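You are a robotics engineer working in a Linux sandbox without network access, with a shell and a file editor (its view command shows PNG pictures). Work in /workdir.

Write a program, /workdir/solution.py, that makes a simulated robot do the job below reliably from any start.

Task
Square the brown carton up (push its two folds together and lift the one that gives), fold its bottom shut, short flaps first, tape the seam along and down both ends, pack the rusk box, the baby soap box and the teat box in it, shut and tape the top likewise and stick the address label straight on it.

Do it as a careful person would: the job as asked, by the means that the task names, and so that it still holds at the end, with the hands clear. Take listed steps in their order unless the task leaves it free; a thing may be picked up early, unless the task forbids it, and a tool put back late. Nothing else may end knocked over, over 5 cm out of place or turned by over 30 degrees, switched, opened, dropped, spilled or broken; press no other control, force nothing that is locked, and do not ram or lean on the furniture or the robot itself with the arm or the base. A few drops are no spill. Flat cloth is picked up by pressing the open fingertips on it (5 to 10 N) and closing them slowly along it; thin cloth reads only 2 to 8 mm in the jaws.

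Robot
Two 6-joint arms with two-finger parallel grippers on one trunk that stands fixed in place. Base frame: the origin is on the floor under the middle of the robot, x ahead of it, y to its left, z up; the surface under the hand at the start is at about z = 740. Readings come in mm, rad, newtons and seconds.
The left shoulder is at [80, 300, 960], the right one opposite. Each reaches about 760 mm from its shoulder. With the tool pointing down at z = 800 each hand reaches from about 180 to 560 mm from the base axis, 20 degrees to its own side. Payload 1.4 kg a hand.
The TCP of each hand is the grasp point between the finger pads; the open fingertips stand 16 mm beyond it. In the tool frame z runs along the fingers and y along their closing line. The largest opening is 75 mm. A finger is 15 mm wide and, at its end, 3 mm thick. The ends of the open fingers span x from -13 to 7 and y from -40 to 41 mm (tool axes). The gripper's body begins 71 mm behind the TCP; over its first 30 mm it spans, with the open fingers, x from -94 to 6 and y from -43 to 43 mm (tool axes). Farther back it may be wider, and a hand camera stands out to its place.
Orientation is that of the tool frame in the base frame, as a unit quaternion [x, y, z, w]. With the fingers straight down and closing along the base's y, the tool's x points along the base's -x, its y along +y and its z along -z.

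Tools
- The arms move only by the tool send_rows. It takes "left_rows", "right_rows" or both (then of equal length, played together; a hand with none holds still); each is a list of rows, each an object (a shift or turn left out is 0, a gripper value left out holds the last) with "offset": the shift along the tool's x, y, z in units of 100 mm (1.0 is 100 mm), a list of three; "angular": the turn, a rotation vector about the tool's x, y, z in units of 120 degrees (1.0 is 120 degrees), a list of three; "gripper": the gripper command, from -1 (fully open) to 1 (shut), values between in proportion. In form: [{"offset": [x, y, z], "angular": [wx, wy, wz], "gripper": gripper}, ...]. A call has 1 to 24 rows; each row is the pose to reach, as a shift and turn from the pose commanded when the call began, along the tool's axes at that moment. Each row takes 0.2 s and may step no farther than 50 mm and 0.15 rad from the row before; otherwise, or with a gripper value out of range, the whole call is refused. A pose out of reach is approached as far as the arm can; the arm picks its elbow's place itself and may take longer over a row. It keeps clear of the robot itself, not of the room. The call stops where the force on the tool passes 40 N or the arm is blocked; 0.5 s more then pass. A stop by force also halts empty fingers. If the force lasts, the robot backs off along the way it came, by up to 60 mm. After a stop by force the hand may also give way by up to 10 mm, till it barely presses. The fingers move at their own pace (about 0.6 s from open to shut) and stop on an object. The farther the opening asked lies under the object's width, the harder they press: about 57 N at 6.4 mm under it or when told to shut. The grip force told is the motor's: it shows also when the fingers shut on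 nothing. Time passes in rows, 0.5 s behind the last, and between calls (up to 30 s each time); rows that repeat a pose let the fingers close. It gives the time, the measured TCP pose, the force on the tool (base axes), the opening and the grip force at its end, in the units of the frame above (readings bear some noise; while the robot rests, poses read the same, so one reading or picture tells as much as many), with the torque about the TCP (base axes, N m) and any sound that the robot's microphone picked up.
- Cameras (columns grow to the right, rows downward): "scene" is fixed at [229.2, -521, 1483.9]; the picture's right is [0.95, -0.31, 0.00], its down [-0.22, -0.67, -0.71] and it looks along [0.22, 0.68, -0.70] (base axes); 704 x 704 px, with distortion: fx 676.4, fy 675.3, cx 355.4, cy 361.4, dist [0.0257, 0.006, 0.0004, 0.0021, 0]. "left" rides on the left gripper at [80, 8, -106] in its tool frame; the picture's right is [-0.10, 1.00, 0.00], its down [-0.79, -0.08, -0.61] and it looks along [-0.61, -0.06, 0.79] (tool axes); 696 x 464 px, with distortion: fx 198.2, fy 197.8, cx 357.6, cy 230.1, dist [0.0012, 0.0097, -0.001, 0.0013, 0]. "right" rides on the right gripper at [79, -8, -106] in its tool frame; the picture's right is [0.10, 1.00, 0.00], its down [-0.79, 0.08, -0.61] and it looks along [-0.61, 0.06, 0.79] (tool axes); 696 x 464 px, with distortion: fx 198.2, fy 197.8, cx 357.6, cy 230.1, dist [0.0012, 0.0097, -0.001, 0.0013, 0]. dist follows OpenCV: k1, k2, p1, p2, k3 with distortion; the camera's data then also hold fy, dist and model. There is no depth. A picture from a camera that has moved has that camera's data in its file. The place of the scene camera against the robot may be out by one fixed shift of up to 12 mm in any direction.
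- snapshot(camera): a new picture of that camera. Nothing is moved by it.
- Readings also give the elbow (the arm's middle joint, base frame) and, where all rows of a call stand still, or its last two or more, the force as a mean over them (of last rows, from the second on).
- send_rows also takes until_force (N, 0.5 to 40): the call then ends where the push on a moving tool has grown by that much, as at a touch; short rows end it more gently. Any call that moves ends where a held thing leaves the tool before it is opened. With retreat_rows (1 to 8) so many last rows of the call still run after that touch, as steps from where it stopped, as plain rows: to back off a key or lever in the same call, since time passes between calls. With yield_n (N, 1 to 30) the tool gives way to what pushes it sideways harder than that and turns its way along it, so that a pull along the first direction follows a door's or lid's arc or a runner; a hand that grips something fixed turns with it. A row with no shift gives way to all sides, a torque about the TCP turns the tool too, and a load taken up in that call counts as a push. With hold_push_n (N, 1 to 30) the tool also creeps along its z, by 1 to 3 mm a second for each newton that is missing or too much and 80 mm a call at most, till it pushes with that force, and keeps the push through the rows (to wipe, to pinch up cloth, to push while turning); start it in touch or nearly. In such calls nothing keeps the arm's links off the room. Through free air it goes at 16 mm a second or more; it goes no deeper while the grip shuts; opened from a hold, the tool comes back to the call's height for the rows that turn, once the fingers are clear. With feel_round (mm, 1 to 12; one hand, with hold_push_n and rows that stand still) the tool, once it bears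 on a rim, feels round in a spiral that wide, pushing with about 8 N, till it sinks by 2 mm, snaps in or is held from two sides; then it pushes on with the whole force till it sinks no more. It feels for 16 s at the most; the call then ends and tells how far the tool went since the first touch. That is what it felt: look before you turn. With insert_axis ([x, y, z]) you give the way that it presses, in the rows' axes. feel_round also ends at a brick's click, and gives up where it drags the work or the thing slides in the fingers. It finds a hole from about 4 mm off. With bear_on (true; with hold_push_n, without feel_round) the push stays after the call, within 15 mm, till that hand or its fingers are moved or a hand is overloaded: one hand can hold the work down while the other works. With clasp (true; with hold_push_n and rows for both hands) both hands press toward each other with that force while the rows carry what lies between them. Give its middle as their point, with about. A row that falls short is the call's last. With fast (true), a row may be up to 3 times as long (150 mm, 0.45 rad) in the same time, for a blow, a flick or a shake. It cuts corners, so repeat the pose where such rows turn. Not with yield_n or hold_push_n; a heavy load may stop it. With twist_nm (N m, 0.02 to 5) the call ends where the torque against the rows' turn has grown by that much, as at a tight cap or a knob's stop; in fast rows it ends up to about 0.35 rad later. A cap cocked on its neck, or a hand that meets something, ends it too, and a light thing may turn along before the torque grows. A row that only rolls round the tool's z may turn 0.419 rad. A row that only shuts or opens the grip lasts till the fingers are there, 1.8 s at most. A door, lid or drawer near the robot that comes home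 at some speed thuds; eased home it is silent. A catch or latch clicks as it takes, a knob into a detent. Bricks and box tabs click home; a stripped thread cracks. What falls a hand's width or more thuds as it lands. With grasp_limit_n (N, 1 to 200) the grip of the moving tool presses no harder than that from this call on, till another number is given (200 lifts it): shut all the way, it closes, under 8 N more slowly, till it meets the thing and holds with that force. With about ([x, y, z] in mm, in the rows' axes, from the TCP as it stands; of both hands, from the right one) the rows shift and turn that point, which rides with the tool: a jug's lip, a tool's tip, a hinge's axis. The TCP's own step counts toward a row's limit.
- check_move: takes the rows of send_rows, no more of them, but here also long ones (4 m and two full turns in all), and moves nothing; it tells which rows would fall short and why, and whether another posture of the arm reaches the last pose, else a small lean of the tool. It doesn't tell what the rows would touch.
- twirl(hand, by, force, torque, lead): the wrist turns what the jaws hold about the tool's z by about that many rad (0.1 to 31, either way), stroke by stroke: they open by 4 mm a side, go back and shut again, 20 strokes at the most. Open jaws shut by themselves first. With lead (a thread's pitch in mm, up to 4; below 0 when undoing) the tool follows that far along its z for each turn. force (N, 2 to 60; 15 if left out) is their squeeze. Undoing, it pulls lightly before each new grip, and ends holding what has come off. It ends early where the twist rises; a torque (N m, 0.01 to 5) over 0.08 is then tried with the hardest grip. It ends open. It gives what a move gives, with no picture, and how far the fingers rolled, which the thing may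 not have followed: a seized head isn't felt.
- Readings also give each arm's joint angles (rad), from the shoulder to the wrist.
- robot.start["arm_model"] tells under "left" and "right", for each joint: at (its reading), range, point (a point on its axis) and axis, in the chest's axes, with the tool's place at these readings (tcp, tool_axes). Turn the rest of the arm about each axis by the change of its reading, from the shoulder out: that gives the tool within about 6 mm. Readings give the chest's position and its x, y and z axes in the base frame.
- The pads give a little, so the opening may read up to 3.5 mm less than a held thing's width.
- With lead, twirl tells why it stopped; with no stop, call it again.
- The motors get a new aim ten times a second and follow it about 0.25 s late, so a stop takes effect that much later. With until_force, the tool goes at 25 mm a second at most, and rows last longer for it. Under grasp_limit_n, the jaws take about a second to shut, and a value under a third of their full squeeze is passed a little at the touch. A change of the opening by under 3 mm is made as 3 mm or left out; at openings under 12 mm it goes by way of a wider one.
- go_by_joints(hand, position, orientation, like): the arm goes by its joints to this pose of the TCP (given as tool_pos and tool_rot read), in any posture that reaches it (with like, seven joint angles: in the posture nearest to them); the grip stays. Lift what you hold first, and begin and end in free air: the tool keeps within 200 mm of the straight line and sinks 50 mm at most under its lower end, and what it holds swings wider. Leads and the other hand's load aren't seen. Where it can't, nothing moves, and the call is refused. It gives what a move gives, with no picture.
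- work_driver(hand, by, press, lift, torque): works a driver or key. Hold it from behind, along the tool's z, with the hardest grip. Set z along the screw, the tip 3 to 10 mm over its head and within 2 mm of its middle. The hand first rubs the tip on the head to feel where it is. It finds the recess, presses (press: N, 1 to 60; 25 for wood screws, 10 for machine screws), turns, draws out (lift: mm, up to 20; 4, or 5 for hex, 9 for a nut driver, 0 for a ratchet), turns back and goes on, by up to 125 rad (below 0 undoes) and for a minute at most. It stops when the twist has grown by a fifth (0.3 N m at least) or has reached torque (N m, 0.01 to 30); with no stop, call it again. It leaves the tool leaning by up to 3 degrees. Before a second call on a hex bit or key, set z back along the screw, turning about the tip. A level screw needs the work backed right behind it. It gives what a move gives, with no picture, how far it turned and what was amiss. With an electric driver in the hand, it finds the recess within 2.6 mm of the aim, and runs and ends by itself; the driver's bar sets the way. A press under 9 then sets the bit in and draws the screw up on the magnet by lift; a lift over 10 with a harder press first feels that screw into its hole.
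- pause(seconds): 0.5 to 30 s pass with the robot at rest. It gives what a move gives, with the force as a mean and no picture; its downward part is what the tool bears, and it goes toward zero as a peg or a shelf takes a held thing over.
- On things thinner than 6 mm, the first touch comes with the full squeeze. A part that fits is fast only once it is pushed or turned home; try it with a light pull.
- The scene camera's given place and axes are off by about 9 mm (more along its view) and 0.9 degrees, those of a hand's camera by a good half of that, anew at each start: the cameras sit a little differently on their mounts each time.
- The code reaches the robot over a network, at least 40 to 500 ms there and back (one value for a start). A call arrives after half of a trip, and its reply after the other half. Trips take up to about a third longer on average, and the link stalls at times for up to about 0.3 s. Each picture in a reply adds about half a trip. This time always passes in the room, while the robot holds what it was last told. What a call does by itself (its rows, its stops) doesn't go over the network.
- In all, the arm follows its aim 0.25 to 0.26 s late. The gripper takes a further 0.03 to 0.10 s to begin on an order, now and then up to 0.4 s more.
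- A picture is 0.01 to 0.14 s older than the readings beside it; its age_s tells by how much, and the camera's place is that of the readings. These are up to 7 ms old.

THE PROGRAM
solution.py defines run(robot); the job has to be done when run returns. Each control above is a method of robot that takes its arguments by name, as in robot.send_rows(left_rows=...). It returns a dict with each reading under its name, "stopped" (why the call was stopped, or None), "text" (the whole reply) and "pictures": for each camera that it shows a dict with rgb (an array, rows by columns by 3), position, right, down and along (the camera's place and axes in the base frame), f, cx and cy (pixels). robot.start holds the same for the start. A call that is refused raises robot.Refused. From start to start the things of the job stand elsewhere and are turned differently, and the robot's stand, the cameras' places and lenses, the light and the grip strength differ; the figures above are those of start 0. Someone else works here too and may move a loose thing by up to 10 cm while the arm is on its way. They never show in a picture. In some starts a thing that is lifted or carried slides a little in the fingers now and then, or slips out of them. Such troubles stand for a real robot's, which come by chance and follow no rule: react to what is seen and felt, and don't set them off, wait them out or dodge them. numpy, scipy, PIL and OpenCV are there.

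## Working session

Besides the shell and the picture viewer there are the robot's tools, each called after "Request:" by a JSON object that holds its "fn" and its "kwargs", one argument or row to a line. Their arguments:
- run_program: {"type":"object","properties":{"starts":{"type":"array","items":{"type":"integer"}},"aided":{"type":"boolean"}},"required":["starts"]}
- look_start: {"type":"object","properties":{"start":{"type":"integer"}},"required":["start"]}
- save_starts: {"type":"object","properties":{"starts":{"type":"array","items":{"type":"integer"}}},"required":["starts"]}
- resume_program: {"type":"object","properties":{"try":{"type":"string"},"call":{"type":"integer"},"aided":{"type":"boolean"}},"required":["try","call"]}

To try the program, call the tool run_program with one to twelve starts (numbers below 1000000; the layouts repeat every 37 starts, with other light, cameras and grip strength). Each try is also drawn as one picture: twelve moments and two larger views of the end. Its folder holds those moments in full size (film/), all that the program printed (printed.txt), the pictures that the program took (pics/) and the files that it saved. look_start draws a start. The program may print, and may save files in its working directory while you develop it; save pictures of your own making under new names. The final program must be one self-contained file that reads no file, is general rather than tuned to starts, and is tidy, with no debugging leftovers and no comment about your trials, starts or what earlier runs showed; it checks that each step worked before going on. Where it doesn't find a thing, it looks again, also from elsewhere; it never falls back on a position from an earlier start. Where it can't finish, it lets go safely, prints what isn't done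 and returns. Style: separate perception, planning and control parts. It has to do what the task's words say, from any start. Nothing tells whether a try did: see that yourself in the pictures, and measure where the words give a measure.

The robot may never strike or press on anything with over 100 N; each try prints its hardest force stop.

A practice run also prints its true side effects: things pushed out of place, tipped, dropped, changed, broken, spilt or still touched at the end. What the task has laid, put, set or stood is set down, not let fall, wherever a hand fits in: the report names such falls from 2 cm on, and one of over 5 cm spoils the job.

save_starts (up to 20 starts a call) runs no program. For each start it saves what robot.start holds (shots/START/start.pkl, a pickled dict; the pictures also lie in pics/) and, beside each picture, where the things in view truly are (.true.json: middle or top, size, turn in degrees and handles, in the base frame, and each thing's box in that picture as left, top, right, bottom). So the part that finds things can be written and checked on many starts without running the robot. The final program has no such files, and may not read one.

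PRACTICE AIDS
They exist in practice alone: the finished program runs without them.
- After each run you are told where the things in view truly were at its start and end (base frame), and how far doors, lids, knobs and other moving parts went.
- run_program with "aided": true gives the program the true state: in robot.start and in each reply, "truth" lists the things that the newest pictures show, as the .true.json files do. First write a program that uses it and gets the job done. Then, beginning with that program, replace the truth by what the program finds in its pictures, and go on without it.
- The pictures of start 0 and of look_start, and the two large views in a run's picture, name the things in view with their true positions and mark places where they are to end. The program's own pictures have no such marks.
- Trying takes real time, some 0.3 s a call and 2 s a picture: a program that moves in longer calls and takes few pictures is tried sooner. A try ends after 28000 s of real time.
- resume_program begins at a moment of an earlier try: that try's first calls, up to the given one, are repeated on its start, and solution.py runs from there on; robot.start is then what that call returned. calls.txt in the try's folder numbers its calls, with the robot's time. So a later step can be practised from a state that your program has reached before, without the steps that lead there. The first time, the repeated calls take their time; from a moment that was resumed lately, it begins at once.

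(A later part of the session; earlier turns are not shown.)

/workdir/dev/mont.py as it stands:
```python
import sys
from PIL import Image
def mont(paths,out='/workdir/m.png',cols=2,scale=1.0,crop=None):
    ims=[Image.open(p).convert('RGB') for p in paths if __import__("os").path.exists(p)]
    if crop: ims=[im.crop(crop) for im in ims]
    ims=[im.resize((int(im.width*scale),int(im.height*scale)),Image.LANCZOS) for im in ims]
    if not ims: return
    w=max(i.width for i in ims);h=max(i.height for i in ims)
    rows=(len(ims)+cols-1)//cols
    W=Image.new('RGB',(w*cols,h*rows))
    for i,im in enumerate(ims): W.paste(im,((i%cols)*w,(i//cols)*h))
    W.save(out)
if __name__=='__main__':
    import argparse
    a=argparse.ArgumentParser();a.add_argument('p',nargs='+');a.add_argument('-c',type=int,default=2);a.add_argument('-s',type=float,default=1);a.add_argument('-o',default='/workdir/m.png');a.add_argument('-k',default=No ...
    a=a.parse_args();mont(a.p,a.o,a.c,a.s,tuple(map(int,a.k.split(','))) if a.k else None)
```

Request:
{"fn": "run_program", "kwargs": {
  "starts": [108,81,82,83,86,87,92,101,75,78]
}}

```text
start 108: the program ran to its end; ended at 1082 s after 497 calls; force stops 0; side effects: none; picture: runs/102_start108/film.png
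truly, at the start (base frame, mm): brown carton middle [486.0, 5.0, 742.0], turned -90.0 degrees; rusk box middle [376.0, 226.0, 760.0], turned -96.0 degrees; brown carton inside top [441.0, 5.0, 818.0], turned -90.0 degrees; baby soap box middle [491.0, 220.0, 756.0], turned -90.0 degrees; teat box middle [441.0, 380.0, 760.0], turned -68.0 degrees; address label middle [620.0, 240.0, 815.0], turned -90.0 degrees; brown carton front bottom flap middle [397.0, 5.0, 742.0], turned to 0.0 degrees (shut 90.0, open 0.0); brown carton back bottom flap middle [397.0, -145.0, 751.0], turned to 0.0 degrees (shut 90.0, open 0.0); brown carton left bottom flap middle [401.0, 40.0, 748.0], turned to 0.0 degrees (shut 90.0, open 0.0); brown carton back wall middle [486.0, -145.0, 751.0], turned to 178.0 degrees (shut 90.0, open 0.0); brown carton left wall middle [486.0, 40.0, 748.0], turned to 2.0 degrees (shut 90.0, open 0.0); brown carton left top flap middle [571.0, 40.0, 748.0], turned to 0.0 degrees (shut 90.0, open 0.0); brown carton front top flap middle [575.0, 5.0, 742.0], turned to 0.0 degrees (shut 90.0, open 0.0); brown carton back top flap middle [575.0, -145.0, 751.0], turned to 0.0 degrees (shut 90.0, open 0.0); label feeder middle [646.0, 240.0, 777.0], turned -90.0 degrees
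truly, at the end (base frame, mm): brown carton middle [415.0, -129.0, 792.0], turned 131.0 degrees; address label middle [451.0, -100.0, 845.0], turned -139.0 degrees; blue tape gun middle [504.0, -394.0, 769.0], turned 1.0 degrees; brown carton front top flap middle [443.0, -104.0, 843.0], turned to 90.3 degrees (shut 90.0, open 0.0); brown carton left top flap middle [520.0, -134.0, 839.0], turned to 89.9 degrees (shut 90.0, open 0.0); brown carton left wall middle [545.0, -162.0, 792.0], turned to 88.9 degrees (shut 90.0, open 0.0); brown carton back top flap middle [500.0, -51.0, 843.0], turned to 90.2 degrees (shut 90.0, open 0.0); brown carton right top flap middle [424.0, -22.0, 839.0], turned to 90.0 degrees (shut 90.0, open 0.0); brown carton right wall middle [398.0, 6.0, 792.0], turned to 88.9 degrees (shut 90.0, open 0.0); label feeder middle [646.0, 240.0, 777.0], turned -90.0 degrees; brown carton back wall middle [529.0, -26.0, 792.0], turned to 91.1 degrees (shut 90.0, open 0.0)
truly, parts that move: brown carton front bottom flap turns from 90 (shut) to 0 (open) degrees: 0 at the start, 0 to 90.3 on the way, 90 at the end; brown carton back bottom flap turns from 90 (shut) to 0 (open) degrees: 0 at the start, -1.4 to 90.3 on the way, 90 at the end; brown carton left bottom flap turns from 90 (shut) to 0 (open) degrees: 0 at the start, -9 to 160.8 on the way, 89.7 at the end; brown carton back wall turns from 90 (shut) to 0 (open) degrees: 178 at the start, 45 to 178 on the way, 91.1 at the end; brown carton left wall turns from 90 (shut) to 0 (open) degrees: 2 at the start, 2 to 135 on the way, 88.9 at the end; brown carton left top flap turns from 90 (shut) to 0 (open) degrees: 0 at the start, -1 to 92.2 on the way, 89.9 at the end; brown carton front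 top flap turns from 90 (shut) to 0 (open) degrees: 0 at the start, -1.3 to 90.3 on the way, 90.3 at the end; brown carton back top flap turns from 90 (shut) to 0 (open) degrees: 0 at the start, -2.6 to 90.3 on the way, 90.2 at the end
The carton is packed, taped and labelled.

start 81: the program ran to its end; ended at 962 s after 495 calls; force stops 0; side effects: none; picture: runs/102_start81/film.png
truly, at the start (base frame, mm): rusk box middle [385.0, 225.0, 760.0], turned -92.0 degrees; brown carton inside top [441.0, 5.0, 818.0], turned -90.0 degrees; baby soap box middle [491.0, 220.0, 756.0], turned -90.0 degrees; teat box middle [460.0, 378.0, 760.0], turned 172.0 degrees; address label middle [620.0, 240.0, 815.0], turned -90.0 degrees; brown carton front bottom flap middle [397.0, 5.0, 742.0], turned to 0.0 degrees (shut 90.0, open 0.0); brown carton left bottom flap middle [401.0, 40.0, 748.0], turned to 0.0 degrees (shut 90.0, open 0.0); brown carton back bottom flap middle [397.0, -145.0, 751.0], turned to 0.0 degrees (shut 90.0, open 0.0); brown carton right bottom flap middle [401.0, -180.0, 744.0], turned to -0.0 degrees (shut 90.0, open 0.0); brown carton left wall middle [486.0, 40.0, 748.0], turned to 2.0 degrees (shut 90.0, open 0.0); brown carton back wall middle [486.0, -145.0, 751.0], turned to 178.0 degrees (shut 90.0, open 0.0); brown carton right wall middle [486.0, -180.0, 744.0], turned to 2.0 degrees (shut 90.0, open 0.0); brown carton left top flap middle [571.0, 40.0, 748.0], turned to 0.0 degrees (shut 90.0, open 0.0); brown carton front top flap middle [575.0, 5.0, 742.0], turned to 0.0 degrees (shut 90.0, open 0.0); brown carton back top flap middle [575.0, -145.0, 751.0], turned to 0.0 degrees (shut 90.0, open 0.0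); brown carton right top flap middle [571.0, -180.0, 744.0], turned to -0.0 degrees (shut 90.0, open 0.0)
truly, at the end (base frame, mm): brown carton middle [424.0, -132.0, 792.0], turned 133.0 degrees; address label middle [459.0, -107.0, 845.0], turned -137.0 degrees; blue tape gun middle [529.0, -408.0, 769.0], turned 7.0 degrees; brown carton front top flap middle [451.0, -105.0, 843.0], turned to 90.3 degrees (shut 90.0, open 0.0); brown carton left top flap middle [528.0, -132.0, 839.0], turned to 89.9 degrees (shut 90.0, open 0.0); brown carton left wall middle [555.0, -159.0, 792.0], turned to 88.6 degrees (shut 90.0, open 0.0); brown carton front bottom flap middle [451.0, -105.0, 742.0], turned to 90.0 degrees (shut 90.0, open 0.0); brown carton back top flap middle [505.0, -50.0, 843.0], turned to 90.2 degrees (shut 90.0, open 0.0); brown carton right top flap middle [428.0, -24.0, 839.0], turned to 90.0 degrees (shut 90.0, open 0.0); brown carton right wall middle [401.0, 4.0, 792.0], turned to 88.6 degrees (shut 90.0, open 0.0); label feeder middle [646.0, 240.0, 777.0], turned -90.0 degrees; brown carton back wall middle [533.0, -24.0, 792.0], turned to 91.4 degrees (shut 90.0, open 0.0); cooktop dial middle [69.0, 659.0, 887.0], turned to 210.0 degrees (shut 210.0, open 0.0)
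truly, parts that move: brown carton front bottom flap turns from 90 (shut) to 0 (open) degrees: 0 at the start, -1.7 to 90.3 on the way, 90 at the end; brown carton left bottom flap turns from 90 (shut) to 0 (open) degrees: 0 at the start, -8.9 to 159.2 on the way, 89.7 at the end; brown carton back bottom flap turns from 90 (shut) to 0 (open) degrees: 0 at the start, -1.4 to 90.3 on the way, 90 at the end; brown carton right bottom flap turns from 90 (shut) to 0 (open) degrees: -0 at the start, -0 to 95.8 on the way, 89.7 at the end; brown carton left wall turns from 90 (shut) to 0 (open) degrees: 2 at the start, 2 to 135 on the way, 88.6 at the end; brown carton back wall turns from 90 (shut) to 0 (open) degrees: 178 at the start, 45 to 178 on the way, 91.4 at the end; brown carton right wall turns from 90 (shut) to 0 (open) degrees: 2 at the start, 2 to 135 on the way, 88.6 at the end; brown carton left top flap turns from 90 (shut) to 0 (open) degrees: 0 at the start, -1.1 to 91.7 on the way, 89.9 at the end
The carton is packed, taped and labelled.

start 82: the program ran to its end; ended at 1001 s after 508 calls; force stops 0; side effects: none; picture: runs/102_start82/film.png
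truly, at the start (base frame, mm): brown carton middle [486.0, 5.0, 742.0], turned -90.0 degrees; rusk box middle [376.0, 222.0, 760.0], turned -92.0 degrees; brown carton inside top [441.0, 5.0, 818.0], turned -90.0 degrees; baby soap box middle [491.0, 220.0, 756.0], turned -90.0 degrees; teat box middle [463.0, 399.0, 760.0], turned -86.0 degrees; address label middle [620.0, 240.0, 815.0], turned -90.0 degrees; brown carton front bottom flap middle [397.0, 5.0, 742.0], turned to 0.0 degrees (shut 90.0, open 0.0); brown carton left bottom flap middle [401.0, 40.0, 748.0], turned to 0.0 degrees (shut 90.0, open 0.0); brown carton back bottom flap middle [397.0, -145.0, 751.0], turned to 0.0 degrees (shut 90.0, open 0.0); brown carton right bottom flap middle [401.0, -180.0, 744.0], turned to -0.0 degrees (shut 90.0, open 0.0); brown carton left wall middle [486.0, 40.0, 748.0], turned to 2.0 degrees (shut 90.0, open 0.0); brown carton back wall middle [486.0, -145.0, 751.0], turned to 178.0 degrees (shut 90.0, open 0.0); brown carton right wall middle [486.0, -180.0, 744.0], turned to 2.0 degrees (shut 90.0, open 0.0); brown carton left top flap middle [571.0, 40.0, 748.0], turned to 0.0 degrees (shut 90.0, open 0.0); brown carton front top flap middle [575.0, 5.0, 742.0], turned to 0.0 degrees (shut 90.0, open 0.0); brown carton back top flap middle [575.0, -145.0, 751.0], turned to 0.0 degrees (shut 90.0, open 0.0)
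truly, at the end (base frame, mm): brown carton middle [419.0, -130.0, 792.0], turned 132.0 degrees; address label middle [457.0, -104.0, 845.0], turned -138.0 degrees; blue tape gun middle [539.0, -430.0, 769.0], turned -4.0 degrees; brown carton front top flap middle [448.0, -104.0, 843.0], turned to 90.2 degrees (shut 90.0, open 0.0); brown carton left top flap middle [525.0, -132.0, 839.0], turned to 89.9 degrees (shut 90.0, open 0.0); brown carton left wall middle [551.0, -160.0, 792.0], turned to 89.2 degrees (shut 90.0, open 0.0); brown carton front bottom flap middle [448.0, -104.0, 742.0], turned to 90.0 degrees (shut 90.0, open 0.0); brown carton back top flap middle [503.0, -51.0, 843.0], turned to 90.2 degrees (shut 90.0, open 0.0); brown carton right top flap middle [426.0, -23.0, 839.0], turned to 89.9 degrees (shut 90.0, open 0.0); brown carton right wall middle [400.0, 5.0, 792.0], turned to 89.2 degrees (shut 90.0, open 0.0); label feeder middle [646.0, 240.0, 777.0], turned -90.0 degrees; brown carton back wall middle [532.0, -25.0, 792.0], turned to 90.8 degrees (shut 90.0, open 0.0)
truly, parts that move: brown carton front bottom flap turns from 90 (shut) to 0 (open) degrees: 0 at the start, -0.7 to 90.3 on the way, 90 at the end; brown carton left bottom flap turns from 90 (shut) to 0 (open) degrees: 0 at the start, -9 to 158.4 on the way, 89.7 at the end; brown carton back bottom flap turns from 90 (shut) to 0 (open) degrees: 0 at the start, -1.3 to 90.3 on the way, 90 at the end; brown carton right bottom flap turns from 90 (shut) to 0 (open) degrees: -0 at the start, -0 to 90 on the way, 89.7 at the end; brown carton left wall turns from 90 (shut) to 0 (open) degrees: 2 at the start, 2 to 135 on the way, 89.2 at the end; brown carton back wall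 turns from 90 (shut) to 0 (open) degrees: 178 at the start, 45 to 178 on the way, 90.8 at the end; brown carton right wall turns from 90 (shut) to 0 (open) degrees: 2 at the start, 2 to 135 on the way, 89.2 at the end; brown carton left top flap turns from 90 (shut) to 0 (open) degrees: 0 at the start, -1.6 to 90 on the way, 89.9 at the end
The carton is packed, taped and labelled.

start 83: the program ran to its end; ended at 927 s after 489 calls; force stops 0; side effects: none; picture: runs/102_start83/film.png
truly, at the start (base frame, mm): brown carton middle [483.0, -65.0, 742.0], turned -89.0 degrees; rusk box middle [389.0, 172.0, 760.0], turned -94.0 degrees; brown carton inside top [439.0, -66.0, 818.0], turned -89.0 degrees; baby soap box middle [491.0, 170.0, 756.0], turned -90.0 degrees; teat box middle [481.0, 345.0, 760.0], turned 137.0 degrees; address label middle [620.0, 190.0, 815.0], turned -90.0 degrees; brown carton front bottom flap middle [394.0, -67.0, 742.0], turned to 0.0 degrees (shut 90.0, open 0.0); brown carton left bottom flap middle [398.0, -31.0, 748.0], turned to 0.0 degrees (shut 90.0, open 0.0); brown carton back bottom flap middle [397.0, -217.0, 751.0], turned to 0.0 degrees (shut 90.0, open 0.0); brown carton right bottom flap middle [402.0, -252.0, 744.0], turned to -0.0 degrees (shut 90.0, open 0.0); brown carton left wall middle [483.0, -30.0, 748.0], turned to 2.0 degrees (shut 90.0, open 0.0); brown carton back wall middle [486.0, -215.0, 751.0], turned to 178.0 degrees (shut 90.0, open 0.0); brown carton right wall middle [487.0, -250.0, 744.0], turned to 2.0 degrees (shut 90.0, open 0.0); brown carton front top flap middle [572.0, -63.0, 742.0], turned to 0.0 degrees (shut 90.0, open 0.0); brown carton left top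 flap middle [567.0, -28.0, 748.0], turned to 0.0 degrees (shut 90.0, open 0.0); brown carton back top flap middle [575.0, -213.0, 751.0], turned to 0.0 degrees (shut 90.0, open 0.0)
truly, at the end (base frame, mm): brown carton middle [411.0, -127.0, 792.0], turned 132.0 degrees; address label middle [447.0, -92.0, 846.0], turned -139.0 degrees; blue tape gun middle [504.0, -471.0, 769.0], turned -1.0 degrees; brown carton front top flap middle [439.0, -101.0, 843.0], turned to 90.2 degrees (shut 90.0, open 0.0); brown carton left top flap middle [516.0, -130.0, 839.0], turned to 89.9 degrees (shut 90.0, open 0.0); brown carton left wall middle [542.0, -158.0, 792.0], turned to 88.9 degrees (shut 90.0, open 0.0); brown carton front bottom flap middle [439.0, -101.0, 742.0], turned to 90.0 degrees (shut 90.0, open 0.0); brown carton back top flap middle [495.0, -48.0, 843.0], turned to 90.2 degrees (shut 90.0, open 0.0); brown carton right wall middle [393.0, 9.0, 792.0], turned to 88.9 degrees (shut 90.0, open 0.0); brown carton right top flap middle [419.0, -19.0, 839.0], turned to 89.9 degrees (shut 90.0, open 0.0); label feeder middle [646.0, 190.0, 777.0], turned -90.0 degrees; brown carton back wall middle [524.0, -23.0, 792.0], turned to 91.1 degrees (shut 90.0, open 0.0)
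truly, parts that move: brown carton front bottom flap turns from 90 (shut) to 0 (open) degrees: 0 at the start, -0.3 to 90.3 on the way, 90 at the end; brown carton left bottom flap turns from 90 (shut) to 0 (open) degrees: 0 at the start, -9.3 to 160.1 on the way, 89.7 at the end; brown carton back bottom flap turns from 90 (shut) to 0 (open) degrees: 0 at the start, -1.5 to 90.3 on the way, 90 at the end; brown carton right bottom flap turns from 90 (shut) to 0 (open) degrees: -0 at the start, -1.1 to 90 on the way, 89.7 at the end; brown carton left wall turns from 90 (shut) to 0 (open) degrees: 2 at the start, 2 to 135 on the way, 88.9 at the end; brown carton back wall turns from 90 (shut) to 0 (open) degrees: 178 at the start, 45 to 178 on the way, 91.1 at the end; brown carton right wall turns from 90 (shut) to 0 (open) degrees: 2 at the start, 2 to 135 on the way, 88.9 at the end; brown carton front top flap turns from 90 (shut) to 0 (open) degrees: 0 at the start, -2.5 to 90.3 on the way, 90.2 at the end
The carton is packed, taped and labelled.

start 86: the program ran to its end; ended at 901 s after 492 calls; force stops 0; side effects: none; picture: runs/102_start86/film.png
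truly, at the start (base frame, mm): brown carton middle [486.0, -45.0, 742.0], turned -90.0 degrees; rusk box middle [385.0, 177.0, 760.0], turned -87.0 degrees; brown carton inside top [441.0, -45.0, 818.0], turned -90.0 degrees; baby soap box middle [491.0, 170.0, 756.0], turned -90.0 degrees; teat box middle [448.0, 355.0, 760.0], turned -18.0 degrees; address label middle [620.0, 190.0, 815.0], turned -90.0 degrees; brown carton left bottom flap middle [401.0, -10.0, 748.0], turned to 0.0 degrees (shut 90.0, open 0.0); brown carton front bottom flap middle [397.0, -45.0, 742.0], turned to 0.0 degrees (shut 90.0, open 0.0); brown carton back bottom flap middle [397.0, -195.0, 751.0], turned to 0.0 degrees (shut 90.0, open 0.0); brown carton left wall middle [486.0, -10.0, 748.0], turned to 2.0 degrees (shut 90.0, open 0.0); brown carton right bottom flap middle [401.0, -230.0, 744.0], turned to -0.0 degrees (shut 90.0, open 0.0); brown carton back wall middle [486.0, -195.0, 751.0], turned to 178.0 degrees (shut 90.0, open 0.0); brown carton right wall middle [486.0, -230.0, 744.0], turned to 2.0 degrees (shut 90.0, open 0.0); brown carton left top flap middle [571.0, -10.0, 748.0], turned to 0.0 degrees (shut 90.0, open 0.0); brown carton front top flap middle [575.0, -45.0, 742.0], turned to 0.0 degrees (shut 90.0, open 0.0); brown carton back top flap middle [575.0, -195.0, 751.0], turned to 0.0 degrees (shut 90.0, open 0.0)
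truly, at the end (base frame, mm): brown carton middle [414.0, -125.0, 792.0], turned 131.0 degrees; address label middle [450.0, -97.0, 845.0], turned -140.0 degrees; blue tape gun middle [513.0, -489.0, 769.0], turned 8.0 degrees; brown carton front top flap middle [442.0, -100.0, 843.0], turned to 90.3 degrees (shut 90.0, open 0.0); brown carton left top flap middle [519.0, -130.0, 839.0], turned to 90.0 degrees (shut 90.0, open 0.0); brown carton left wall middle [545.0, -159.0, 792.0], turned to 89.6 degrees (shut 90.0, open 0.0); brown carton front bottom flap middle [442.0, -100.0, 742.0], turned to 90.0 degrees (shut 90.0, open 0.0); brown carton back top flap middle [500.0, -49.0, 843.0], turned to 90.2 degrees (shut 90.0, open 0.0); brown carton right wall middle [398.0, 10.0, 792.0], turned to 89.6 degrees (shut 90.0, open 0.0); brown carton right top flap middle [423.0, -19.0, 839.0], turned to 90.0 degrees (shut 90.0, open 0.0); cooktop dial middle [70.0, 609.0, 887.0], turned to 210.0 degrees (shut 210.0, open 0.0); label feeder middle [646.0, 190.0, 777.0], turned -90.0 degrees; brown carton back wall middle [529.0, -24.0, 792.0], turned to 90.4 degrees (shut 90.0, open 0.0)
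truly, parts that move: brown carton left bottom flap turns from 90 (shut) to 0 (open) degrees: 0 at the start, -8.9 to 157.9 on the way, 89.7 at the end; brown carton front bottom flap turns from 90 (shut) to 0 (open) degrees: 0 at the start, -0.6 to 90.3 on the way, 90 at the end; brown carton back bottom flap turns from 90 (shut) to 0 (open) degrees: 0 at the start, -1.3 to 90.3 on the way, 90 at the end; brown carton left wall turns from 90 (shut) to 0 (open) degrees: 2 at the start, 2 to 135 on the way, 89.6 at the end; brown carton right bottom flap turns from 90 (shut) to 0 (open) degrees: -0 at the start, -0.1 to 96.7 on the way, 89.7 at the end; brown carton back wall turns from 90 (shut) to 0 (open) degrees: 178 at the start, 45 to 178 on the way, 90.4 at the end; brown carton right wall turns from 90 (shut) to 0 (open) degrees: 2 at the start, 2 to 135 on the way, 89.6 at the end; brown carton left top flap turns from 90 (shut) to 0 (open) degrees: 0 at the start, -0.6 to 93.7 on the way, 90 at the end
The carton is packed, taped and labelled.

start 87: the program ran to its end; ended at 1170 s after 559 calls; force stops 0; side effects: none; picture: runs/102_start87/film.png
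truly, at the start (base frame, mm): brown carton middle [486.0, -45.0, 742.0], turned -90.0 degrees; rusk box middle [385.0, 176.0, 760.0], turned -86.0 degrees; brown carton inside top [441.0, -45.0, 818.0], turned -90.0 degrees; baby soap box middle [487.0, 170.0, 756.0], turned -90.0 degrees; teat box middle [455.0, 320.0, 760.0], turned -109.0 degrees; address label middle [620.0, 190.0, 815.0], turned -90.0 degrees; brown carton left bottom flap middle [401.0, -10.0, 748.0], turned to 0.0 degrees (shut 90.0, open 0.0); brown carton front bottom flap middle [397.0, -45.0, 742.0], turned to 0.0 degrees (shut 90.0, open 0.0); brown carton back bottom flap middle [397.0, -195.0, 751.0], turned to 0.0 degrees (shut 90.0, open 0.0); brown carton left wall middle [486.0, -10.0, 748.0], turned to 2.0 degrees (shut 90.0, open 0.0); brown carton right bottom flap middle [401.0, -230.0, 744.0], turned to -0.0 degrees (shut 90.0, open 0.0); brown carton back wall middle [486.0, -195.0, 751.0], turned to 178.0 degrees (shut 90.0, open 0.0); brown carton right wall middle [486.0, -230.0, 744.0], turned to 2.0 degrees (shut 90.0, open 0.0); brown carton left top flap middle [571.0, -10.0, 748.0], turned to 0.0 degrees (shut 90.0, open 0.0); label feeder middle [646.0, 190.0, 777.0], turned -90.0 degrees; brown carton front top flap middle [575.0, -45.0, 742.0], turned to 0.0 degrees (shut 90.0, open 0.0)
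truly, at the end (base frame, mm): brown carton middle [413.0, -128.0, 792.0], turned 131.0 degrees; address label middle [452.0, -98.0, 846.0], turned -139.0 degrees; blue tape gun middle [522.0, -495.0, 769.0], turned 0.0 degrees; brown carton front top flap middle [442.0, -102.0, 843.0], turned to 90.3 degrees (shut 90.0, open 0.0); brown carton left top flap middle [519.0, -132.0, 839.0], turned to 89.9 degrees (shut 90.0, open 0.0); brown carton left wall middle [544.0, -161.0, 792.0], turned to 89.3 degrees (shut 90.0, open 0.0); brown carton front bottom flap middle [442.0, -102.0, 742.0], turned to 90.0 degrees (shut 90.0, open 0.0); brown carton back top flap middle [499.0, -50.0, 843.0], turned to 90.2 degrees (shut 90.0, open 0.0); brown carton right wall middle [397.0, 8.0, 792.0], turned to 89.3 degrees (shut 90.0, open 0.0); brown carton right top flap middle [422.0, -21.0, 839.0], turned to 90.0 degrees (shut 90.0, open 0.0); cooktop dial middle [70.0, 609.0, 887.0], turned to 210.0 degrees (shut 210.0, open 0.0); label feeder middle [646.0, 190.0, 777.0], turned -90.0 degrees; brown carton back wall middle [528.0, -25.0, 792.0], turned to 90.7 degrees (shut 90.0, open 0.0)
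truly, parts that move: brown carton left bottom flap turns from 90 (shut) to 0 (open) degrees: 0 at the start, -8.9 to 158.6 on the way, 89.7 at the end; brown carton front bottom flap turns from 90 (shut) to 0 (open) degrees: 0 at the start, -0.9 to 90.3 on the way, 90 at the end; brown carton back bottom flap turns from 90 (shut) to 0 (open) degrees: 0 at the start, -1.4 to 90.3 on the way, 90 at the end; brown carton left wall turns from 90 (shut) to 0 (open) degrees: 2 at the start, 2 to 135 on the way, 89.3 at the end; brown carton right bottom flap turns from 90 (shut) to 0 (open) degrees: -0 at the start, -1.5 to 94.5 on the way, 89.7 at the end; brown carton back wall turns from 90 (shut) to 0 (open) degrees: 178 at the start, 45 to 178 on the way, 90.7 at the end; brown carton right wall turns from 90 (shut) to 0 (open) degrees: 2 at the start, 2 to 135 on the way, 89.3 at the end; brown carton left top flap turns from 90 (shut) to 0 (open) degrees: 0 at the start, -0.6 to 91.7 on the way, 89.9 at the end
Trying to square the carton up: the fold slipped from the fingers
Trying to pack the rusk box: stopped in row 4 (left hand): the held thing left the tool; the commanded pose is now the measured one
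Trying to put the tape gun back: stopped in row 1 (right hand): the held thing left the tool; the commanded pose is now the measured one
The carton is packed, taped and labelled.

start 92: the program ran to its end; ended at 1153 s after 565 calls; force stops 0; side effects: none; picture: runs/102_start92/film.png
truly, at the start (base frame, mm): brown carton middle [312.0, -163.0, 742.0], turned -135.0 degrees; rusk box middle [396.0, 64.0, 760.0], turned -121.0 degrees; brown carton inside top [280.0, -132.0, 818.0], turned -135.0 degrees; baby soap box middle [467.0, -15.0, 756.0], turned -135.0 degrees; teat box middle [553.0, 100.0, 760.0], turned 162.0 degrees; address label middle [573.0, -92.0, 815.0], turned -135.0 degrees; brown carton left wall middle [337.0, -139.0, 748.0], turned to 2.0 degrees (shut 90.0, open 0.0); brown carton left top flap middle [397.0, -199.0, 748.0], turned to 0.0 degrees (shut 90.0, open 0.0); brown carton front top flap middle [375.0, -226.0, 742.0], turned to 0.0 degrees (shut 90.0, open 0.0); brown carton left bottom flap middle [277.0, -79.0, 748.0], turned to 0.0 degrees (shut 90.0, open 0.0); brown carton front bottom flap middle [249.0, -101.0, 742.0], turned to 0.0 degrees (shut 90.0, open 0.0); brown carton back wall middle [206.0, -269.0, 751.0], turned to 178.0 degrees (shut 90.0, open 0.0); brown carton back top flap middle [269.0, -332.0, 751.0], turned to 0.0 degrees (shut 90.0, open 0.0); cooktop dial middle [480.0, 593.0, 887.0], turned to 210.0 degrees (shut 210.0, open 0.0); brown carton back bottom flap middle [143.0, -207.0, 751.0], turned to 0.0 degrees (shut 90.0, open 0.0); label feeder middle [591.0, -110.0, 777.0], turned -135.0 degrees
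truly, at the end (base frame, mm): brown carton middle [344.0, -252.0, 792.0], turned 140.0 degrees; address label middle [377.0, -218.0, 845.0], turned -131.0 degrees; carton leaflet middle [492.0, -481.0, 873.0], turned -134.0 degrees; brown carton left top flap middle [449.0, -240.0, 839.0], turned to 89.9 degrees (shut 90.0, open 0.0); brown carton front top flap middle [368.0, -222.0, 843.0], turned to 90.2 degrees (shut 90.0, open 0.0); brown carton left wall middle [478.0, -265.0, 792.0], turned to 89.4 degrees (shut 90.0, open 0.0); brown carton back top flap middle [417.0, -162.0, 843.0], turned to 90.2 degrees (shut 90.0, open 0.0); brown carton right top flap middle [337.0, -145.0, 839.0], turned to 89.9 degrees (shut 90.0, open 0.0); brown carton back wall middle [442.0, -133.0, 792.0], turned to 90.6 degrees (shut 90.0, open 0.0); brown carton back bottom flap middle [417.0, -162.0, 742.0], turned to 90.0 degrees (shut 90.0, open 0.0); brown carton right wall middle [307.0, -120.0, 792.0], turned to 89.4 degrees (shut 90.0, open 0.0); label feeder middle [591.0, -110.0, 777.0], turned -135.0 degrees; blue tape gun middle [8.0, -508.0, 769.0], turned -29.0 degrees
truly, parts that move: brown carton left wall turns from 90 (shut) to 0 (open) degrees: 2 at the start, 2 to 135 on the way, 89.4 at the end; brown carton left top flap turns from 90 (shut) to 0 (open) degrees: 0 at the start, 0 to 90.6 on the way, 89.9 at the end; brown carton front top flap turns from 90 (shut) to 0 (open) degrees: 0 at the start, -1.9 to 90.3 on the way, 90.2 at the end; brown carton left bottom flap turns from 90 (shut) to 0 (open) degrees: 0 at the start, -8.7 to 157.5 on the way, 89.7 at the end; brown carton front bottom flap turns from 90 (shut) to 0 (open) degrees: 0 at the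 start, -2.5 to 90.3 on the way, 90 at the end; brown carton back wall turns from 90 (shut) to 0 (open) degrees: 178 at the start, 45 to 178 on the way, 90.6 at the end; brown carton back top flap turns from 90 (shut) to 0 (open) degrees: 0 at the start, -0.4 to 90.3 on the way, 90.2 at the end; cooktop dial turns from 210 (shut) to 0 (open) degrees: 210 at the start, 210 to 210 on the way, 210 at the end
The carton is packed, taped and labelled.

start 101: the program ran to its end; ended at 987 s after 492 calls; force stops 0; side effects: none; picture: runs/102_start101/film.png
truly, at the start (base frame, mm): brown carton middle [486.0, -45.0, 742.0], turned -90.0 degrees; rusk box middle [382.0, 170.0, 760.0], turned -90.0 degrees; brown carton inside top [441.0, -45.0, 818.0], turned -90.0 degrees; baby soap box middle [491.0, 179.0, 756.0], turned -90.0 degrees; teat box middle [446.0, 339.0, 760.0], turned -96.0 degrees; address label middle [620.0, 190.0, 815.0], turned -90.0 degrees; brown carton back bottom flap middle [397.0, -195.0, 751.0], turned to 0.0 degrees (shut 90.0, open 0.0); brown carton front bottom flap middle [397.0, -45.0, 742.0], turned to 0.0 degrees (shut 90.0, open 0.0); brown carton left bottom flap middle [401.0, -10.0, 748.0], turned to 0.0 degrees (shut 90.0, open 0.0); brown carton right bottom flap middle [401.0, -230.0, 744.0], turned to -0.0 degrees (shut 90.0, open 0.0); brown carton back wall middle [486.0, -195.0, 751.0], turned to 178.0 degrees (shut 90.0, open 0.0); brown carton left wall middle [486.0, -10.0, 748.0], turned to 2.0 degrees (shut 90.0, open 0.0); brown carton right wall middle [486.0, -230.0, 744.0], turned to 2.0 degrees (shut 90.0, open 0.0); brown carton back top flap middle [575.0, -195.0, 751.0],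 turned to 0.0 degrees (shut 90.0, open 0.0); brown carton front top flap middle [575.0, -45.0, 742.0], turned to 0.0 degrees (shut 90.0, open 0.0); brown carton left top flap middle [571.0, -10.0, 748.0], turned to 0.0 degrees (shut 90.0, open 0.0)
truly, at the end (base frame, mm): brown carton middle [417.0, -131.0, 792.0], turned 132.0 degrees; address label middle [455.0, -105.0, 846.0], turned -138.0 degrees; blue tape gun middle [503.0, -455.0, 769.0], turned -4.0 degrees; brown carton front top flap middle [445.0, -105.0, 843.0], turned to 90.3 degrees (shut 90.0, open 0.0); brown carton left top flap middle [523.0, -133.0, 839.0], turned to 89.9 degrees (shut 90.0, open 0.0); brown carton left wall middle [549.0, -162.0, 792.0], turned to 89.7 degrees (shut 90.0, open 0.0); brown carton front bottom flap middle [445.0, -105.0, 742.0], turned to 90.0 degrees (shut 90.0, open 0.0); brown carton back top flap middle [502.0, -53.0, 843.0], turned to 90.2 degrees (shut 90.0, open 0.0); brown carton right top flap middle [424.0, -25.0, 839.0], turned to 90.0 degrees (shut 90.0, open 0.0); brown carton right wall middle [398.0, 4.0, 792.0], turned to 89.7 degrees (shut 90.0, open 0.0); label feeder middle [646.0, 190.0, 777.0], turned -90.0 degrees; brown carton back wall middle [530.0, -27.0, 792.0], turned to 90.3 degrees (shut 90.0, open 0.0)
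truly, parts that move: brown carton back bottom flap turns from 90 (shut) to 0 (open) degrees: 0 at the start, -1.4 to 90.3 on the way, 90 at the end; brown carton front bottom flap turns from 90 (shut) to 0 (open) degrees: 0 at the start, -1.1 to 90.3 on the way, 90 at the end; brown carton left bottom flap turns from 90 (shut) to 0 (open) degrees: 0 at the start, -8.8 to 156.4 on the way, 89.7 at the end; brown carton right bottom flap turns from 90 (shut) to 0 (open) degrees: -0 at the start, -0 to 90.5 on the way, 89.7 at the end; brown carton back wall turns from 90 (shut) to 0 (open) degrees: 178 at the start, 45 to 178 on the way, 90.3 at the end; brown carton left wall turns from 90 (shut) to 0 (open) degrees: 2 at the start, 2 to 135 on the way, 89.7 at the end; brown carton right wall turns from 90 (shut) to 0 (open) degrees: 2 at the start, 2 to 135 on the way, 89.7 at the end; brown carton back top flap turns from 90 (shut) to 0 (open) degrees: 0 at the start, -2.6 to 90.3 on the way, 90.2 at the end
The carton is packed, taped and labelled.

start 75: the program ran to its end; ended at 1264 s after 585 calls; force stops 0; side effects: none; picture: runs/102_start75/film.png
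truly, at the start (base frame, mm): brown carton middle [312.0, -163.0, 742.0], turned -135.0 degrees; rusk box middle [385.0, 76.0, 760.0], turned -127.0 degrees; brown carton inside top [280.0, -132.0, 818.0], turned -135.0 degrees; baby soap box middle [467.0, -15.0, 756.0], turned -135.0 degrees; teat box middle [554.0, 120.0, 760.0], turned -138.0 degrees; address label middle [573.0, -92.0, 815.0], turned -135.0 degrees; brown carton left wall middle [337.0, -139.0, 748.0], turned to 2.0 degrees (shut 90.0, open 0.0); brown carton left top flap middle [397.0, -199.0, 748.0], turned to 0.0 degrees (shut 90.0, open 0.0); brown carton front top flap middle [375.0, -226.0, 742.0], turned to 0.0 degrees (shut 90.0, open 0.0); brown carton left bottom flap middle [277.0, -79.0, 748.0], turned to 0.0 degrees (shut 90.0, open 0.0); brown carton front bottom flap middle [249.0, -101.0, 742.0], turned to 0.0 degrees (shut 90.0, open 0.0); brown carton back wall middle [206.0, -269.0, 751.0], turned to 178.0 degrees (shut 90.0, open 0.0); brown carton back top flap middle [269.0, -332.0, 751.0], turned to 0.0 degrees (shut 90.0, open 0.0); brown carton back bottom flap middle [143.0, -207.0, 751.0], turned to 0.0 degrees (shut 90.0, open 0.0); label feeder middle [591.0, -110.0, 777.0], turned -135.0 degrees; carton leaflet middle [518.0, -472.0, 873.0], turned -134.0 degrees
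truly, at the end (base frame, mm): brown carton middle [336.0, -253.0, 792.0], turned 132.0 degrees; address label middle [375.0, -224.0, 845.0], turned -138.0 degrees; brown carton left top flap middle [441.0, -256.0, 839.0], turned to 89.9 degrees (shut 90.0, open 0.0); brown carton front top flap middle [364.0, -228.0, 843.0], turned to 90.2 degrees (shut 90.0, open 0.0); brown carton left wall middle [467.0, -284.0, 792.0], turned to 89.1 degrees (shut 90.0, open 0.0); carton leaflet middle [518.0, -472.0, 873.0], turned -134.0 degrees; brown carton back top flap middle [420.0, -174.0, 843.0], turned to 90.2 degrees (shut 90.0, open 0.0); brown carton right top flap middle [343.0, -146.0, 839.0], turned to 89.9 degrees (shut 90.0, open 0.0); brown carton back wall middle [448.0, -149.0, 792.0], turned to 90.9 degrees (shut 90.0, open 0.0); brown carton back bottom flap middle [420.0, -174.0, 742.0], turned to 90.0 degrees (shut 90.0, open 0.0); brown carton right wall middle [317.0, -118.0, 792.0], turned to 89.1 degrees (shut 90.0, open 0.0); label feeder middle [591.0, -110.0, 777.0], turned -135.0 degrees; blue tape gun middle [27.0, -519.0, 769.0], turned -34.0 degrees
truly, parts that move: brown carton left wall turns from 90 (shut) to 0 (open) degrees: 2 at the start, 2 to 135 on the way, 89.1 at the end; brown carton left top flap turns from 90 (shut) to 0 (open) degrees: 0 at the start, -0.3 to 90 on the way, 89.9 at the end; brown carton front top flap turns from 90 (shut) to 0 (open) degrees: 0 at the start, -1.2 to 90.3 on the way, 90.2 at the end; brown carton left bottom flap turns from 90 (shut) to 0 (open) degrees: 0 at the start, -9.7 to 159 on the way, 89.7 at the end; brown carton front bottom flap turns from 90 (shut) to 0 (open) degrees: 0 at the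 start, -2.2 to 90.3 on the way, 90 at the end; brown carton back wall turns from 90 (shut) to 0 (open) degrees: 178 at the start, 45 to 178 on the way, 90.9 at the end; brown carton back top flap turns from 90 (shut) to 0 (open) degrees: 0 at the start, 0 to 90.3 on the way, 90.2 at the end; brown carton back bottom flap turns from 90 (shut) to 0 (open) degrees: 0 at the start, -1.4 to 90.3 on the way, 90 at the end
Trying to pack the teat box: there is no room for the fingers round the teat box
The carton is packed, taped and labelled.

start 78: the program ran to its end; ended at 920 s after 490 calls; force stops 0; side effects: none; picture: runs/102_start78/film.png
truly, at the start (base frame, mm): brown carton middle [486.0, -45.0, 742.0], turned -90.0 degrees; rusk box middle [373.0, 177.0, 760.0], turned -80.0 degrees; brown carton inside top [441.0, -45.0, 818.0], turned -90.0 degrees; baby soap box middle [491.0, 170.0, 756.0], turned -90.0 degrees; teat box middle [460.0, 292.0, 760.0], turned -79.0 degrees; address label middle [620.0, 190.0, 815.0], turned -90.0 degrees; brown carton front bottom flap middle [397.0, -45.0, 742.0], turned to 0.0 degrees (shut 90.0, open 0.0); brown carton left bottom flap middle [401.0, -10.0, 748.0], turned to 0.0 degrees (shut 90.0, open 0.0); brown carton back bottom flap middle [397.0, -195.0, 751.0], turned to 0.0 degrees (shut 90.0, open 0.0); brown carton right bottom flap middle [401.0, -230.0, 744.0], turned to -0.0 degrees (shut 90.0, open 0.0); brown carton left wall middle [486.0, -10.0, 748.0], turned to 2.0 degrees (shut 90.0, open 0.0); brown carton back wall middle [486.0, -195.0, 751.0], turned to 178.0 degrees (shut 90.0, open 0.0); brown carton right wall middle [486.0, -230.0, 744.0], turned to 2.0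 degrees (shut 90.0, open 0.0); brown carton left top flap middle [571.0, -10.0, 748.0], turned to 0.0 degrees (shut 90.0, open 0.0); brown carton front top flap middle [575.0, -45.0, 742.0], turned to 0.0 degrees (shut 90.0, open 0.0); brown carton back top flap middle [575.0, -195.0, 751.0], turned to 0.0 degrees (shut 90.0, open 0.0)
truly, at the end (base frame, mm): brown carton middle [418.0, -131.0, 792.0], turned 132.0 degrees; address label middle [454.0, -100.0, 845.0], turned -138.0 degrees; blue tape gun middle [505.0, -459.0, 769.0], turned -4.0 degrees; brown carton front top flap middle [446.0, -105.0, 843.0], turned to 90.3 degrees (shut 90.0, open 0.0); brown carton left top flap middle [523.0, -134.0, 839.0], turned to 90.0 degrees (shut 90.0, open 0.0); brown carton left wall middle [549.0, -162.0, 792.0], turned to 89.4 degrees (shut 90.0, open 0.0); brown carton back top flap middle [503.0, -52.0, 843.0], turned to 90.3 degrees (shut 90.0, open 0.0); brown carton right top flap middle [425.0, -24.0, 839.0], turned to 90.0 degrees (shut 90.0, open 0.0); brown carton right wall middle [399.0, 4.0, 792.0], turned to 89.4 degrees (shut 90.0, open 0.0); label feeder middle [646.0, 190.0, 777.0], turned -90.0 degrees; brown carton back wall middle [531.0, -27.0, 792.0], turned to 90.6 degrees (shut 90.0, open 0.0)
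truly, parts that move: brown carton front bottom flap turns from 90 (shut) to 0 (open) degrees: 0 at the start, -1.2 to 90.3 on the way, 90 at the end; brown carton left bottom flap turns from 90 (shut) to 0 (open) degrees: 0 at the start, -9 to 159.5 on the way, 89.7 at the end; brown carton back bottom flap turns from 90 (shut) to 0 (open) degrees: 0 at the start, -1.4 to 90.3 on the way, 90 at the end; brown carton right bottom flap turns from 90 (shut) to 0 (open) degrees: -0 at the start, -0.2 to 90 on the way, 89.7 at the end; brown carton left wall turns from 90 (shut) to 0 (open) degrees: 2 at the start, 2 to 135 on the way, 89.4 at the end; brown carton back wall turns from 90 (shut) to 0 (open) degrees: 178 at the start, 45 to 178 on the way, 90.6 at the end; brown carton right wall turns from 90 (shut) to 0 (open) degrees: 2 at the start, 2 to 135 on the way, 89.4 at the end; brown carton left top flap turns from 90 (shut) to 0 (open) degrees: 0 at the start, -0.8 to 92 on the way, 90 at the end
The carton is packed, taped and labelled.
```

```bash
cd /workdir; ls runs/102_start108 runs/102_start108/film; ls runs/102_start108/pics | wc -l
```

```text
runs/102_start108:
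calls.txt
film
film.png
pics
printed.txt
solution.py

runs/102_start108/film:
00_0s.png
01_65s.png
02_92s.png
03_137s.png
04_197s.png
05_251s.png
06_351s.png
07_438s.png
08_603s.png
09_832s.png
10_925s.png
11_1082s.png
164
```

View /workdir/runs/102_start87/film.png

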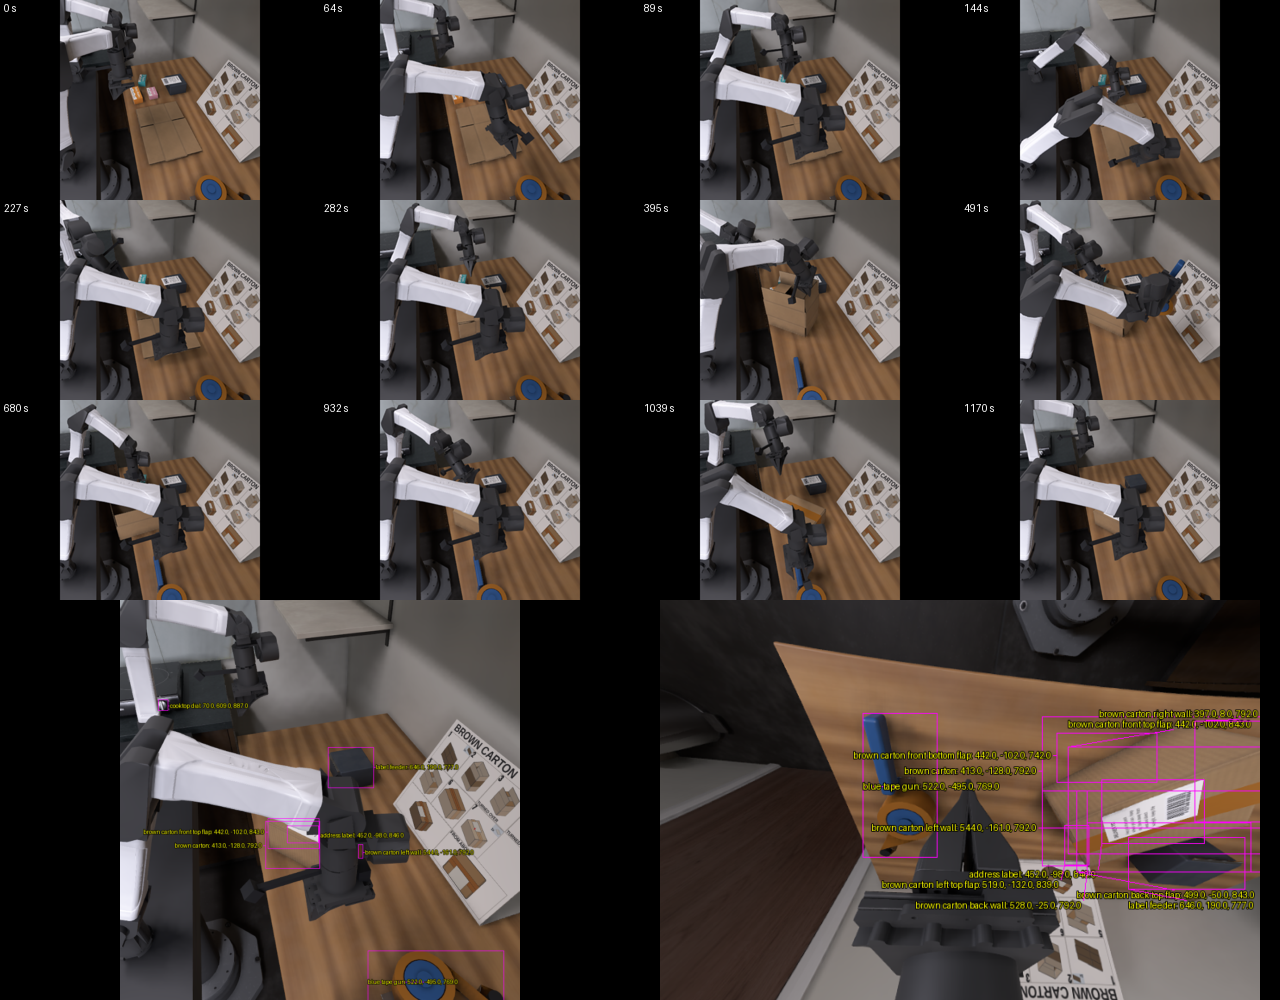

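```bash
cd /workdir; ls runs/102_start108/pics | grep png | tr '\n' ' '; python3 dev/mont.py $(ls runs/102_start108/pics/*.png | tail -52) -c 7 -s 0.33
```

```text
000_left.png 000_right.png 000_scene.png 005_left.png 007_left.png 011_right.png 015_right.png 017_right.png 021_right.png 024_right.png 026_right.png 029_right.png 033_right.png 037_left.png 042_left.png 046_left.png 048_left.png 053_left.png 057_right.png 092_left.png 096_left.png 099_left.png 108_right.png 112_right.png 125_right.png 130_right.png 133_right.png 137_right.png 193_left.png 201_right.png 205_right.png 207_right.png 211_right.png 251_right.png 253_left.png 256_left.png 258_left.png 261_right.png 265_right.png 268_left.png 283_right.png 286_right.png 289_left.png 305_left.png 307_left.png 310_left.png 315_left.png 318_left.png 327_left.png 329_left.png 331_left.png 335_left.png 338_left.png 349_left.png 351_left.png 353_left.png 357_left.png 360_left.png 368_left.png 371_right.png 373_right.png 376_right.png 380_left.png 431_left.png 439_right.png 442_right.png 444_right.png 449_right.png 485_right.png 487_left.png 490_left.png 492_left.png 496_right.png 499_left.png 502_left.png 505_left.png 507_right.png 510_right.png 530_right.png 533_right.png 536_right.png 548_right.png 
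```

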